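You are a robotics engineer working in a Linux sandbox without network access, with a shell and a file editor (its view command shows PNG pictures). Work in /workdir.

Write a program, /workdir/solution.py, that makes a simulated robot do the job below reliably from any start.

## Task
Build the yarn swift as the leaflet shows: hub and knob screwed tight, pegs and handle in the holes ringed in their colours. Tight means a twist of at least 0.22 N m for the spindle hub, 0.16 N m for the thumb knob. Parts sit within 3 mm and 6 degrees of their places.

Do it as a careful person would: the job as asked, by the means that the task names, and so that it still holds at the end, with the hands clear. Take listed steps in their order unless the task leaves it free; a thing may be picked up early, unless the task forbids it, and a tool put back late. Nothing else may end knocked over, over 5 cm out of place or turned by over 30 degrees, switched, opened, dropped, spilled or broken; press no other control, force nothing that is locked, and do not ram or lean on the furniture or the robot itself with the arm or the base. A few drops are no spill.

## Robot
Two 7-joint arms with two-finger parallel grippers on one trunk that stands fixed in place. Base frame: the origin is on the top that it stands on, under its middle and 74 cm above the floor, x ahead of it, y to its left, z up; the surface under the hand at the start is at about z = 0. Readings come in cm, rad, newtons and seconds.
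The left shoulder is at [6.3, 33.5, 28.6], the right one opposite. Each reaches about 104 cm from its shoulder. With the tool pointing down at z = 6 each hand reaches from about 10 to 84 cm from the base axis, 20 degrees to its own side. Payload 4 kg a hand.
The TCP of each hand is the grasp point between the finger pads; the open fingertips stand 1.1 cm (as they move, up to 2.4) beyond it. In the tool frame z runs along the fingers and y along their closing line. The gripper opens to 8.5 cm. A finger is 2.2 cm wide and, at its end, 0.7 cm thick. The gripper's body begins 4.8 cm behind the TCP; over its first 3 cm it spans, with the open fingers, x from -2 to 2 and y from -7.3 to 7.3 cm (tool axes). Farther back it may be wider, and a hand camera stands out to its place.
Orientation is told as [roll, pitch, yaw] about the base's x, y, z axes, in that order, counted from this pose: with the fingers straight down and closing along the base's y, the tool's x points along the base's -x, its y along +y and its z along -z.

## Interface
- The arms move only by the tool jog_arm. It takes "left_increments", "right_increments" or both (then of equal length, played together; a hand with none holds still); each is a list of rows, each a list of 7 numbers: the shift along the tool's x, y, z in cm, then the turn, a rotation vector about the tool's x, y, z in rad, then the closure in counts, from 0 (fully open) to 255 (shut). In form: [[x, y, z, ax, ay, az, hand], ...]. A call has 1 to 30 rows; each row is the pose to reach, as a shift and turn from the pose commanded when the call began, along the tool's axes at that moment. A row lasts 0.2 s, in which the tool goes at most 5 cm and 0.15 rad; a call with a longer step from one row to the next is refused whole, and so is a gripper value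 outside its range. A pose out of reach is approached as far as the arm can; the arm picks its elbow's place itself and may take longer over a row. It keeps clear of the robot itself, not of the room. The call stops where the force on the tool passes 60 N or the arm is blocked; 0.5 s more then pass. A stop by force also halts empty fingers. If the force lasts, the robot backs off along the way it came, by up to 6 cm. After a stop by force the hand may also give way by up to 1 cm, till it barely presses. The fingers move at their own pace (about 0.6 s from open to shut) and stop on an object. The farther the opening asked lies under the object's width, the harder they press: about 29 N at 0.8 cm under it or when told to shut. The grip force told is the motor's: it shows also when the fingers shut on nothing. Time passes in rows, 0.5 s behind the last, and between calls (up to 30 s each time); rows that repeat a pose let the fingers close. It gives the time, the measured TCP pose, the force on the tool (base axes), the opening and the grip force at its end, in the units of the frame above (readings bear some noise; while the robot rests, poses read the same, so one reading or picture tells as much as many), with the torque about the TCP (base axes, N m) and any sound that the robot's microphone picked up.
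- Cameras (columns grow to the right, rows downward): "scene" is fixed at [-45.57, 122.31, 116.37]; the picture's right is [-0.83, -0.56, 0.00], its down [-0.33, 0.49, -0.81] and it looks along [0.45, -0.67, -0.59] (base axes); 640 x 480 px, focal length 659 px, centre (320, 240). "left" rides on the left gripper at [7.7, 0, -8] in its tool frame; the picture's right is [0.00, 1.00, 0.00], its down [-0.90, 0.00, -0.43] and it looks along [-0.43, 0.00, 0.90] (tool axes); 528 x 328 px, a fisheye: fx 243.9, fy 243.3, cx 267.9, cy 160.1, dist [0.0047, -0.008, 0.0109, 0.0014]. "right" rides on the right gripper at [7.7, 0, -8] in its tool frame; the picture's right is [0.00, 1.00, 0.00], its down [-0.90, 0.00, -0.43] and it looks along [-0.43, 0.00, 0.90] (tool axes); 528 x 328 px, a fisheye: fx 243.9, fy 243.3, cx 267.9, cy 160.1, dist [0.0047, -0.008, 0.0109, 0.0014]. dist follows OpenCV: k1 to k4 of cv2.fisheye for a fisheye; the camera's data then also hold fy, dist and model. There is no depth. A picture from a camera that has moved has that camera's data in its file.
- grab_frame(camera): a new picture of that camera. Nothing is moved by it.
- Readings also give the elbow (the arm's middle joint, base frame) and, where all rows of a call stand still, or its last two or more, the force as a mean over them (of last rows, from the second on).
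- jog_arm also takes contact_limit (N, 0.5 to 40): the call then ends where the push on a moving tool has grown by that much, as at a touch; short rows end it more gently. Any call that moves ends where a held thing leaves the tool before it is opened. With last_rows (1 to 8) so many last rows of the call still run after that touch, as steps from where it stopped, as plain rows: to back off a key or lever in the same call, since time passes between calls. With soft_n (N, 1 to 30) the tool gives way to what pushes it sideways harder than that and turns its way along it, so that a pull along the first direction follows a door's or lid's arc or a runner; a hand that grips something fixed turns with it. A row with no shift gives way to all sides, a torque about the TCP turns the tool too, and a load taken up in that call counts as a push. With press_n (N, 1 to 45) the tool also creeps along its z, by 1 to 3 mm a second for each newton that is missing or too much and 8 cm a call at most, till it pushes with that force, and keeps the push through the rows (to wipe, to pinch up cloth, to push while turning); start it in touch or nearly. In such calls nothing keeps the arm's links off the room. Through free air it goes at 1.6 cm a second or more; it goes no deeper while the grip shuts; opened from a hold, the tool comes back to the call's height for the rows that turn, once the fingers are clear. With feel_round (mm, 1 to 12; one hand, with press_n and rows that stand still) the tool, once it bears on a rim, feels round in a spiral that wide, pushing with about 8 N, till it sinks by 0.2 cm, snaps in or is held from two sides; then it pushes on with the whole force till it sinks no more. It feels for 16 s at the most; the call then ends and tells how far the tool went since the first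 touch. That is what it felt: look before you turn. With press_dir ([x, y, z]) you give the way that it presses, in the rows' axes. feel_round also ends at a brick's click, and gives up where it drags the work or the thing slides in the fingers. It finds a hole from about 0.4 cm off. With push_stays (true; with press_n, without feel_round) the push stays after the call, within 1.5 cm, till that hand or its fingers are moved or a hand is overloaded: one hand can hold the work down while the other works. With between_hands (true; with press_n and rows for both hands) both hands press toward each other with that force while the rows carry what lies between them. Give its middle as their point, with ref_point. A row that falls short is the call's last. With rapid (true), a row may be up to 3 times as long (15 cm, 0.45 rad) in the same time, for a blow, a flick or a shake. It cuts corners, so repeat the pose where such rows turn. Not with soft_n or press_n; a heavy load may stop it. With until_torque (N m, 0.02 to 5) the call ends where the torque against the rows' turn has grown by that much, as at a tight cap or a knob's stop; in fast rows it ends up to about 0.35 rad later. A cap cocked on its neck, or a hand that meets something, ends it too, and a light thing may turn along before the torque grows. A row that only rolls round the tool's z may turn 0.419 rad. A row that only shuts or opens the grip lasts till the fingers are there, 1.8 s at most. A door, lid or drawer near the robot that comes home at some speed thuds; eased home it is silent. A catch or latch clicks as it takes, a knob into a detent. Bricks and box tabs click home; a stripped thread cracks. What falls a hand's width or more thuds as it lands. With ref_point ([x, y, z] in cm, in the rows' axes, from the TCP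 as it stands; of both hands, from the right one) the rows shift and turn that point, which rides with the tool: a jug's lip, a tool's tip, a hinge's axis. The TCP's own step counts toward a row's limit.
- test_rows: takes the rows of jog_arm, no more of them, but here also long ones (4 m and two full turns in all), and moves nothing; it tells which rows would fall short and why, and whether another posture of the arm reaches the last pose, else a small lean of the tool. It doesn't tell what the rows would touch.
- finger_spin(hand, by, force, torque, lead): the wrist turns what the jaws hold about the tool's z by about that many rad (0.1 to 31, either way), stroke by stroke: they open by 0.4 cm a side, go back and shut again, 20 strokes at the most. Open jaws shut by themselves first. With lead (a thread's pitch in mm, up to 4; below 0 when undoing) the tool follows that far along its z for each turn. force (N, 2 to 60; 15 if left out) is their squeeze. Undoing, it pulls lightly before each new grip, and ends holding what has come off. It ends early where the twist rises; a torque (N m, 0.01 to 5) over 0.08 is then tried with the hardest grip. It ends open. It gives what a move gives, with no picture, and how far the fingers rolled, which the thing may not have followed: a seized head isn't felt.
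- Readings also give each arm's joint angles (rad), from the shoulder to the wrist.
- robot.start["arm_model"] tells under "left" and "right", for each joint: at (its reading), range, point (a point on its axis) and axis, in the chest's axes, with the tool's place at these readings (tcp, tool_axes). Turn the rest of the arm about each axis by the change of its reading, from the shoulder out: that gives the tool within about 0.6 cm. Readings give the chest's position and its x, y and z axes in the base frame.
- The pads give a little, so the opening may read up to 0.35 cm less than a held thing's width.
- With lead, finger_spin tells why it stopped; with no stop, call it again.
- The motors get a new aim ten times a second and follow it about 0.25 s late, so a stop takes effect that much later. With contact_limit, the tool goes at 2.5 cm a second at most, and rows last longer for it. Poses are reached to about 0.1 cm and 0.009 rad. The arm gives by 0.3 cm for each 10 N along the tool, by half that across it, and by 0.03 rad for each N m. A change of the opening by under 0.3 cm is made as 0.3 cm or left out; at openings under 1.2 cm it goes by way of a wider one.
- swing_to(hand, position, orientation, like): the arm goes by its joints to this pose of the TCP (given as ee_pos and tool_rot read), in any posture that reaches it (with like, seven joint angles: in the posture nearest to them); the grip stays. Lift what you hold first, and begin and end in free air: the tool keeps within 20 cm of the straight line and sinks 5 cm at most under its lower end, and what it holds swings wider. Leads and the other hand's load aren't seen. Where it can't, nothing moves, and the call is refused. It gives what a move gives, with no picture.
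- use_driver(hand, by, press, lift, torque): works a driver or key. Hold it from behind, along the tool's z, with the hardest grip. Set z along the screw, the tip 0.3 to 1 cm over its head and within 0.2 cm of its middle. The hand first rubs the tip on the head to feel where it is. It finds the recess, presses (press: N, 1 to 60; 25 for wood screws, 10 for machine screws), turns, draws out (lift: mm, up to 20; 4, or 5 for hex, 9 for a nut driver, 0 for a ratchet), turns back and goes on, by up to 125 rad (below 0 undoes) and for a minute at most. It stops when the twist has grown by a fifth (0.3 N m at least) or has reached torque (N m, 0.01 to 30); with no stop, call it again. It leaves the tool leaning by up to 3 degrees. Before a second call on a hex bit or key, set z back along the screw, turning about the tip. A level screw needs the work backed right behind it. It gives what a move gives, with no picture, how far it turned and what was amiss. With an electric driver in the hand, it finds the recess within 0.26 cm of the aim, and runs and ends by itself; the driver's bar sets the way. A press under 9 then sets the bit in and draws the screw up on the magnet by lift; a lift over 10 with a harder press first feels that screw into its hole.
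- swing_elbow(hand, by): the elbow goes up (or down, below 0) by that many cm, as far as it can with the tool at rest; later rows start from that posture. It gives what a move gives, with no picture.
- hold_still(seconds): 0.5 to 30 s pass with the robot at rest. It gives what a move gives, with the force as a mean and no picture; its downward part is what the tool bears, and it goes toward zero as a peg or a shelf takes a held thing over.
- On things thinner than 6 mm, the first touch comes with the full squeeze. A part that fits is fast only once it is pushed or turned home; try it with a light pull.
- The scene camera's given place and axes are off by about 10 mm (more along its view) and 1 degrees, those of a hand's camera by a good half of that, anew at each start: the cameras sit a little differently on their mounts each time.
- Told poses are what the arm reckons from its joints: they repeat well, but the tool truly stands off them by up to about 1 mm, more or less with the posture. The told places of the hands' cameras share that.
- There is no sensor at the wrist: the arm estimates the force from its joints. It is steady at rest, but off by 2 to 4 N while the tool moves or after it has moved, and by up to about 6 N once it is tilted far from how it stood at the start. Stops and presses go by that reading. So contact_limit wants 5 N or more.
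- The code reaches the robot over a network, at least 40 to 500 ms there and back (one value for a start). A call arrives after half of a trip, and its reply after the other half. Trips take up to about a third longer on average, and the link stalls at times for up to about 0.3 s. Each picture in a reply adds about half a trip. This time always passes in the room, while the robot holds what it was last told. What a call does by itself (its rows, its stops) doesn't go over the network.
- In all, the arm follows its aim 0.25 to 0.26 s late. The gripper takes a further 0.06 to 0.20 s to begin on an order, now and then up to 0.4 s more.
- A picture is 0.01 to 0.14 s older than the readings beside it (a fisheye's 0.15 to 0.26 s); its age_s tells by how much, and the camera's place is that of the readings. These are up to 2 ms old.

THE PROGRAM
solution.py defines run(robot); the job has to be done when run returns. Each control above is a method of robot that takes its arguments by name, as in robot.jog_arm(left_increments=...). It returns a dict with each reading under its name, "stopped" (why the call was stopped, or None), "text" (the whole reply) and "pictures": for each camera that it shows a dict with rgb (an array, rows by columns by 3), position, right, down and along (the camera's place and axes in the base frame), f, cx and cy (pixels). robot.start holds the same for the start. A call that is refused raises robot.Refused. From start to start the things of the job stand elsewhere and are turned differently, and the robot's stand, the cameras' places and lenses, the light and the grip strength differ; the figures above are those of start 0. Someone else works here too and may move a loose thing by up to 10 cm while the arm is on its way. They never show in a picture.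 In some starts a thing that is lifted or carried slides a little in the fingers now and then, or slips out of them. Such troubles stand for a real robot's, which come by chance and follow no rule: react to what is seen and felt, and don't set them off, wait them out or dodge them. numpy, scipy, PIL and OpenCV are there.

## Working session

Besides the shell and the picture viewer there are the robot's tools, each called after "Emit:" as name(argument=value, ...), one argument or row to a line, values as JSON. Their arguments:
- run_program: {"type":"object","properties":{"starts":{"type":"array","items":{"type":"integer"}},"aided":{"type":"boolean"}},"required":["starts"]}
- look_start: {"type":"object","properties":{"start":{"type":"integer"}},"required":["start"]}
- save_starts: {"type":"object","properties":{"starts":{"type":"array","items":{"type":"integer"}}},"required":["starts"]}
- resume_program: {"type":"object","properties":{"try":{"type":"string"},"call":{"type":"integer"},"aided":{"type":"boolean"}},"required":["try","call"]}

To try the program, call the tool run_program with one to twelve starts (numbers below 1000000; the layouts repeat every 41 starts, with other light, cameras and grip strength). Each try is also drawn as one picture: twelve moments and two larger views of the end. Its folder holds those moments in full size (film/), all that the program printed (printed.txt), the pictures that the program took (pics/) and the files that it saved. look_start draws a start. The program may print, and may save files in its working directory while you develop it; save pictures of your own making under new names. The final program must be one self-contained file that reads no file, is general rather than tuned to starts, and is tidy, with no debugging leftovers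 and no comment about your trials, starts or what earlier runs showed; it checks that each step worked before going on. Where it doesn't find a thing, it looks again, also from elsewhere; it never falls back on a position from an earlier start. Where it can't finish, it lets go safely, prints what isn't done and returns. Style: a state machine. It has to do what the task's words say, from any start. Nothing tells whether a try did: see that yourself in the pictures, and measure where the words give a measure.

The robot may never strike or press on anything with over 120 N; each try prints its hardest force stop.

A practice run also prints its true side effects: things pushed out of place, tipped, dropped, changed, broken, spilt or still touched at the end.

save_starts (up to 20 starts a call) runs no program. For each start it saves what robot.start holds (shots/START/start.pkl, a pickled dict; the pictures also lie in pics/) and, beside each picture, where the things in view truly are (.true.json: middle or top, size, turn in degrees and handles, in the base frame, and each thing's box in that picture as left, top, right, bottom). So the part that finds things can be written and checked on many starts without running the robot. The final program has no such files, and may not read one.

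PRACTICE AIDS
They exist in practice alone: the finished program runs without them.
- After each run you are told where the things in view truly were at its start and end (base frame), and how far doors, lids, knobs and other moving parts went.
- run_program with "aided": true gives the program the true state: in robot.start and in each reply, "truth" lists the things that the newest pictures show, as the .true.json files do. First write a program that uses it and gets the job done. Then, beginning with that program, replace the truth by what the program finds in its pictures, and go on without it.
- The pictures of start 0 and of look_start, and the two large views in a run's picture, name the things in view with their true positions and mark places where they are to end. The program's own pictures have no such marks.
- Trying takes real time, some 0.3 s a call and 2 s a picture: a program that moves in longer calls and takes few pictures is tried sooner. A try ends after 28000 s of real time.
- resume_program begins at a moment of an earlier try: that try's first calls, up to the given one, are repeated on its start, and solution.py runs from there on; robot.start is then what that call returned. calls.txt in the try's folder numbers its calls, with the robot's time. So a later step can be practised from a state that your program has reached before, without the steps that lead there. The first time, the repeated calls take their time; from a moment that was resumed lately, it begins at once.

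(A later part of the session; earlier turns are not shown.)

View /workdir/dev/a.png

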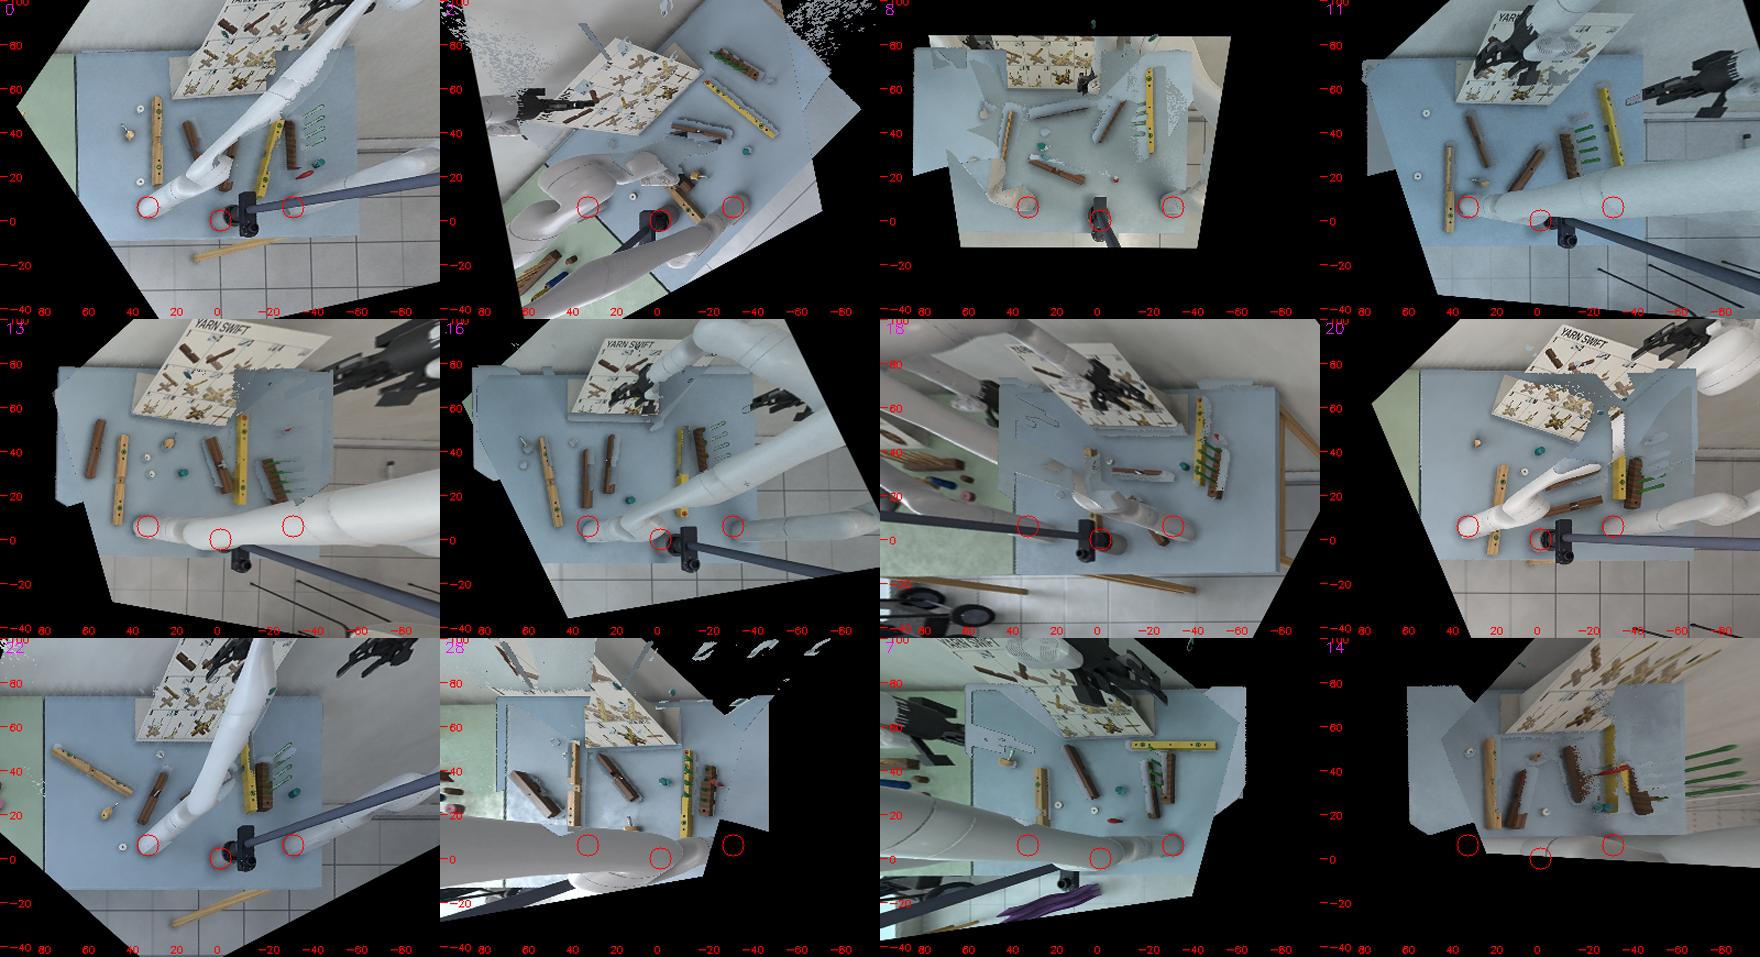

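```bash
cd /workdir; ls; ls dev runs; cat dev/xlib.py; cat dev/cam.py; cat dev/mont.py; cat dev/last.sh
```

```text
dev
pics
runs
shots
solution.py
start0
dev:
a.png
b.png
cam.py
e1.py
e10.py
e11.py
e2.py
e3.py
e4.py
e5.py
e6.py
e7.py
e8.py
e9.py
l.png
last.sh
lay.py
lay0.png
lay12.png
lay24.png
m1.py
m2.py
mont.py
sc.png
xlib.py

runs:
003_start0
004_start0
005_start0
006_start0
007_start0
008_start0
009_start0
010_start0
011_start0
012_start0
013_start0
014_start0
import numpy as np, pickle, time
_log=open('log.txt','w')
def print(*a):
    _log.write(' '.join(str(k) for k in a)+'\n'); _log.flush()
from scipy.spatial.transform import Rotation as Rot
R0=np.diag([-1.,1,-1])
np.set_printoptions(precision=3,suppress=True,linewidth=200)
def Rz(a): return Rot.from_rotvec([0,0,a]).as_matrix()
def Ry(a): return Rot.from_rotvec([0,a,0]).as_matrix()
def Rx(a): return Rot.from_rotvec([a,0,0]).as_matrix()
def TR(yaw,pitch=0,roll=0): return Rz(np.radians(yaw))@Ry(np.radians(pitch))@Rx(np.radians(roll))@R0
class X:
    def __init__(s,robot):
        s.r=robot; s.st=dict(robot.start); s.g={'left':0,'right':0}; s.out=[]; s.truth={}
        s.upd(robot.start)
    def upd(s,r):
        s.st.update(r)
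        if r.get('truth'):
            s.truth=r['truth']
        return r
    def pose(s,h):
        return np.array(s.st[h+'_ee_pos']),Rot.from_euler('xyz',s.st[h+'_tool_rot']).as_matrix()@R0
    def show(s,h,tag=''):
        st=s.st
        print(f"{tag} t={st['time_s']} {h} p={st[h+'_ee_pos']} r={st[h+'_tool_rot']} F={st[h+'_ft_force']} T={st[h+'_torque']} w={st[h+'_width']} gf={st[h+'_gripper_force']} q7={st[h+'_joint angles'][6]}")
        extra=[l for l in st['text'].split('\n') if not l.startswith(('time_s','left_','right_','chest','left joints','right joints'))]
        if extra: print('     ',[e.split('; the commanded')[0].replace('the force on the tool changed by as much as was asked','contact') for e in extra])
    def rows(s,h,p,R=None,step=4.,astep=0.13,hold=0):
        p0,Rc=s.pose(h)
        if R is None: R=Rc
        d=Rc.T@(np.array(p,float)-p0); w=Rot.from_matrix(Rc.T@R).as_rotvec()
        n=max(1,int(np.ceil(max(np.linalg.norm(d)/step,np.linalg.norm(w)/astep))))
        return [list(map(float,np.r_[d*min(1,k/n),w*min(1,k/n)]))+[s.g[h]] for k in range(1,n+1+hold)]
    def jog(s,h,rows,**kw):
        return s.upd(s.r.jog_arm(**{h+'_increments':rows},**kw))
    def move(s,h,p,R=None,step=4.,hold=0,**kw):
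        while True:
            rows=s.rows(h,p,R,step,hold=hold)
            r=s.jog(h,rows[:30],**kw)
            if len(rows)<=30 or r['stopped']: break
        if r['stopped'] and not kw: s.show(h,'STOPPED')
        return r
    def grip(s,h,c,n=1):
        s.g[h]=int(c)
        return s.jog(h,[[0,0,0,0,0,0,int(c)]]*n)
    def swing(s,h,p,R,like=None):
        kw={} if like is None else {'like':list(like)}
        try:
            return s.upd(s.r.swing_to(hand=h,position=list(map(float,p)),orientation=list(map(float,Rot.from_matrix(R@R0).as_euler('xyz'))),**kw))
        except s.r.Refused as e:
            print('refused',p,e)
    def pic(s,h,tag=''):
        r=s.r.grab_frame(camera=h); s.truth=r.get('truth')
        p=dict(r['pictures'][h]); p['tag']=tag; p['truth']=s.truth; p['st']={k:v for k,v in s.st.items() if k not in('pictures','arm_model')}; p['hand']=h
        s.out.append(p); return p
    def save(s): pickle.dump(s.out,open('out.pkl','wb'))
    def find(s,name): return [t for t in s.truth if t['name']==name]
def cnt(w): return int(np.clip(round(255-w*255/8.6),0,255))
def dirv(d): return np.array([np.cos(np.radians(d)),np.sin(np.radians(d)),0])
UP=np.array([0,0,1.])
def tr(x,h,names):
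    x.pic(h)
    for t in x.truth:
        if any(n in t['name'] for n in names): print('   T',t['name'],t['centre'],t['yaw'],t['tilt'],t['foot_top_z'],{k:v for k,v in t.items() if k not in('name','centre','yaw','tilt','foot_top_z','size')})
def roll(x,h,a,step=.4,**kw):
    n=int(np.ceil(abs(a)/step))
    return x.jog(h,[[0,0,0,0,0,a*k/n,x.g[h]] for k in range(1,n+1)],**kw)
def turn_to(x,h,yaw):
    p,R=x.pose(h); q=x.st[h+'_joint angles']
    cur=np.arctan2(-R[1,0],-R[0,0]); az=np.arctan2(p[1]-(33 if h=='left' else -33),p[0]-6)
    a=(cur-az)%(2*np.pi); b=(np.radians(yaw)-az)%(2*np.pi)
    if abs(a-b)>.01: roll(x,h,a-b)
def put(x,h,p,zend,names,press=6):
    x.move(h,p,hold=2); tr(x,h,names)
    x.move(h,[p[0],p[1],zend-.4],step=.3,contact_limit=5); x.show(h,'down')
    if x.pose(h)[0][2]>zend+.25:
        x.jog(h,[[0,0,0,0,0,0,255]]*5,press_n=press,feel_round=3); x.show(h,'feel')
    tr(x,h,names)
import numpy as np, cv2, json
from PIL import Image
def project(p,X):
    A=np.array([p['right'],p['down'],p['along']]); c=(np.asarray(X,float)-p['position'])@A.T
    r=np.hypot(c[...,0],c[...,1]); t=np.arctan2(r,c[...,2]); k=p['dist']; t2=t*t
    d=t*(1+t2*(k[0]+t2*(k[1]+t2*(k[2]+t2*k[3]))))/np.maximum(r,1e-9)
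    return np.stack([p['f']*d*c[...,0]+p['cx'],p['fy']*d*c[...,1]+p['cy']],-1)
def loadpic(path):
    p={k:(np.array(v) if isinstance(v,list) else v) for k,v in json.load(open(path[:-4]+'.json')).items()}
    p['rgb']=np.array(Image.open(path).convert('RGB')); return p
def ortho(p,o,u,v,ur,vr,res=40):
    a=np.arange(ur[0],ur[1],1/res);b=np.arange(vr[1],vr[0],-1/res)
    X=np.array(o)+a[None,:,None]*np.array(u)+b[:,None,None]*np.array(v)
    uv=project(p,X).astype(np.float32)
    im=cv2.remap(p['rgb'],uv[...,0],uv[...,1],cv2.INTER_CUBIC)
    for t in range(int(np.ceil(ur[0])),int(ur[1])+1):
        x=int((t-ur[0])*res); cv2.line(im,(x,0),(x,8),(255,0,0)); cv2.putText(im,str(t),(x+2,20),0,.4,(255,0,0))
    for t in range(int(np.ceil(vr[0])),int(vr[1])+1):
        y=int((vr[1]-t)*res); cv2.line(im,(0,y),(8,y),(255,0,0)); cv2.putText(im,str(t),(10,y+4),0,.4,(255,0,0))
    return im
import pickle,sys,glob,numpy as np,cv2
from PIL import Image
def last(k=1): return sorted(glob.glob('/workdir/runs/*'))[-k]
def load(d=None): return pickle.load(open((d or last())+'/out.pkl','rb'))
def mont(ims,cols=3,scale=1.,name='/workdir/dev/a.png',labels=None):
    a=[np.ascontiguousarray(cv2.resize(np.ascontiguousarray(i),None,fx=scale,fy=scale,interpolation=cv2.INTER_CUBIC)) for i in ims]
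    H=max(i.shape[0] for i in a);W=max(i.shape[1] for i in a)
    a=[np.pad(i,((0,H-i.shape[0]),(0,W-i.shape[1]),(0,0))) for i in a]
    if labels:
        for i,l in zip(a,labels): cv2.putText(i,str(l),(4,14),0,0.5,(255,0,255),1)
    while len(a)%cols: a.append(a[0]*0)
    Image.fromarray(np.vstack([np.hstack(a[i:i+cols]) for i in range(0,len(a),cols)])).save(name)
if __name__=='__main__':
    o=load(); idx=[int(k) for k in sys.argv[3:]] or range(len(o))
    mont([o[k]['rgb'] for k in idx],int(sys.argv[1]),float(sys.argv[2]),labels=[f"{k} {o[k].get('tag','')}" for k in idx])
#!/bin/bash
d=$(ls -d /workdir/runs/* | tail -1); echo $d; cut -c1-${1:-260} $d/printed.txt $d/log.txt; tail -1 $d/calls.txt
```

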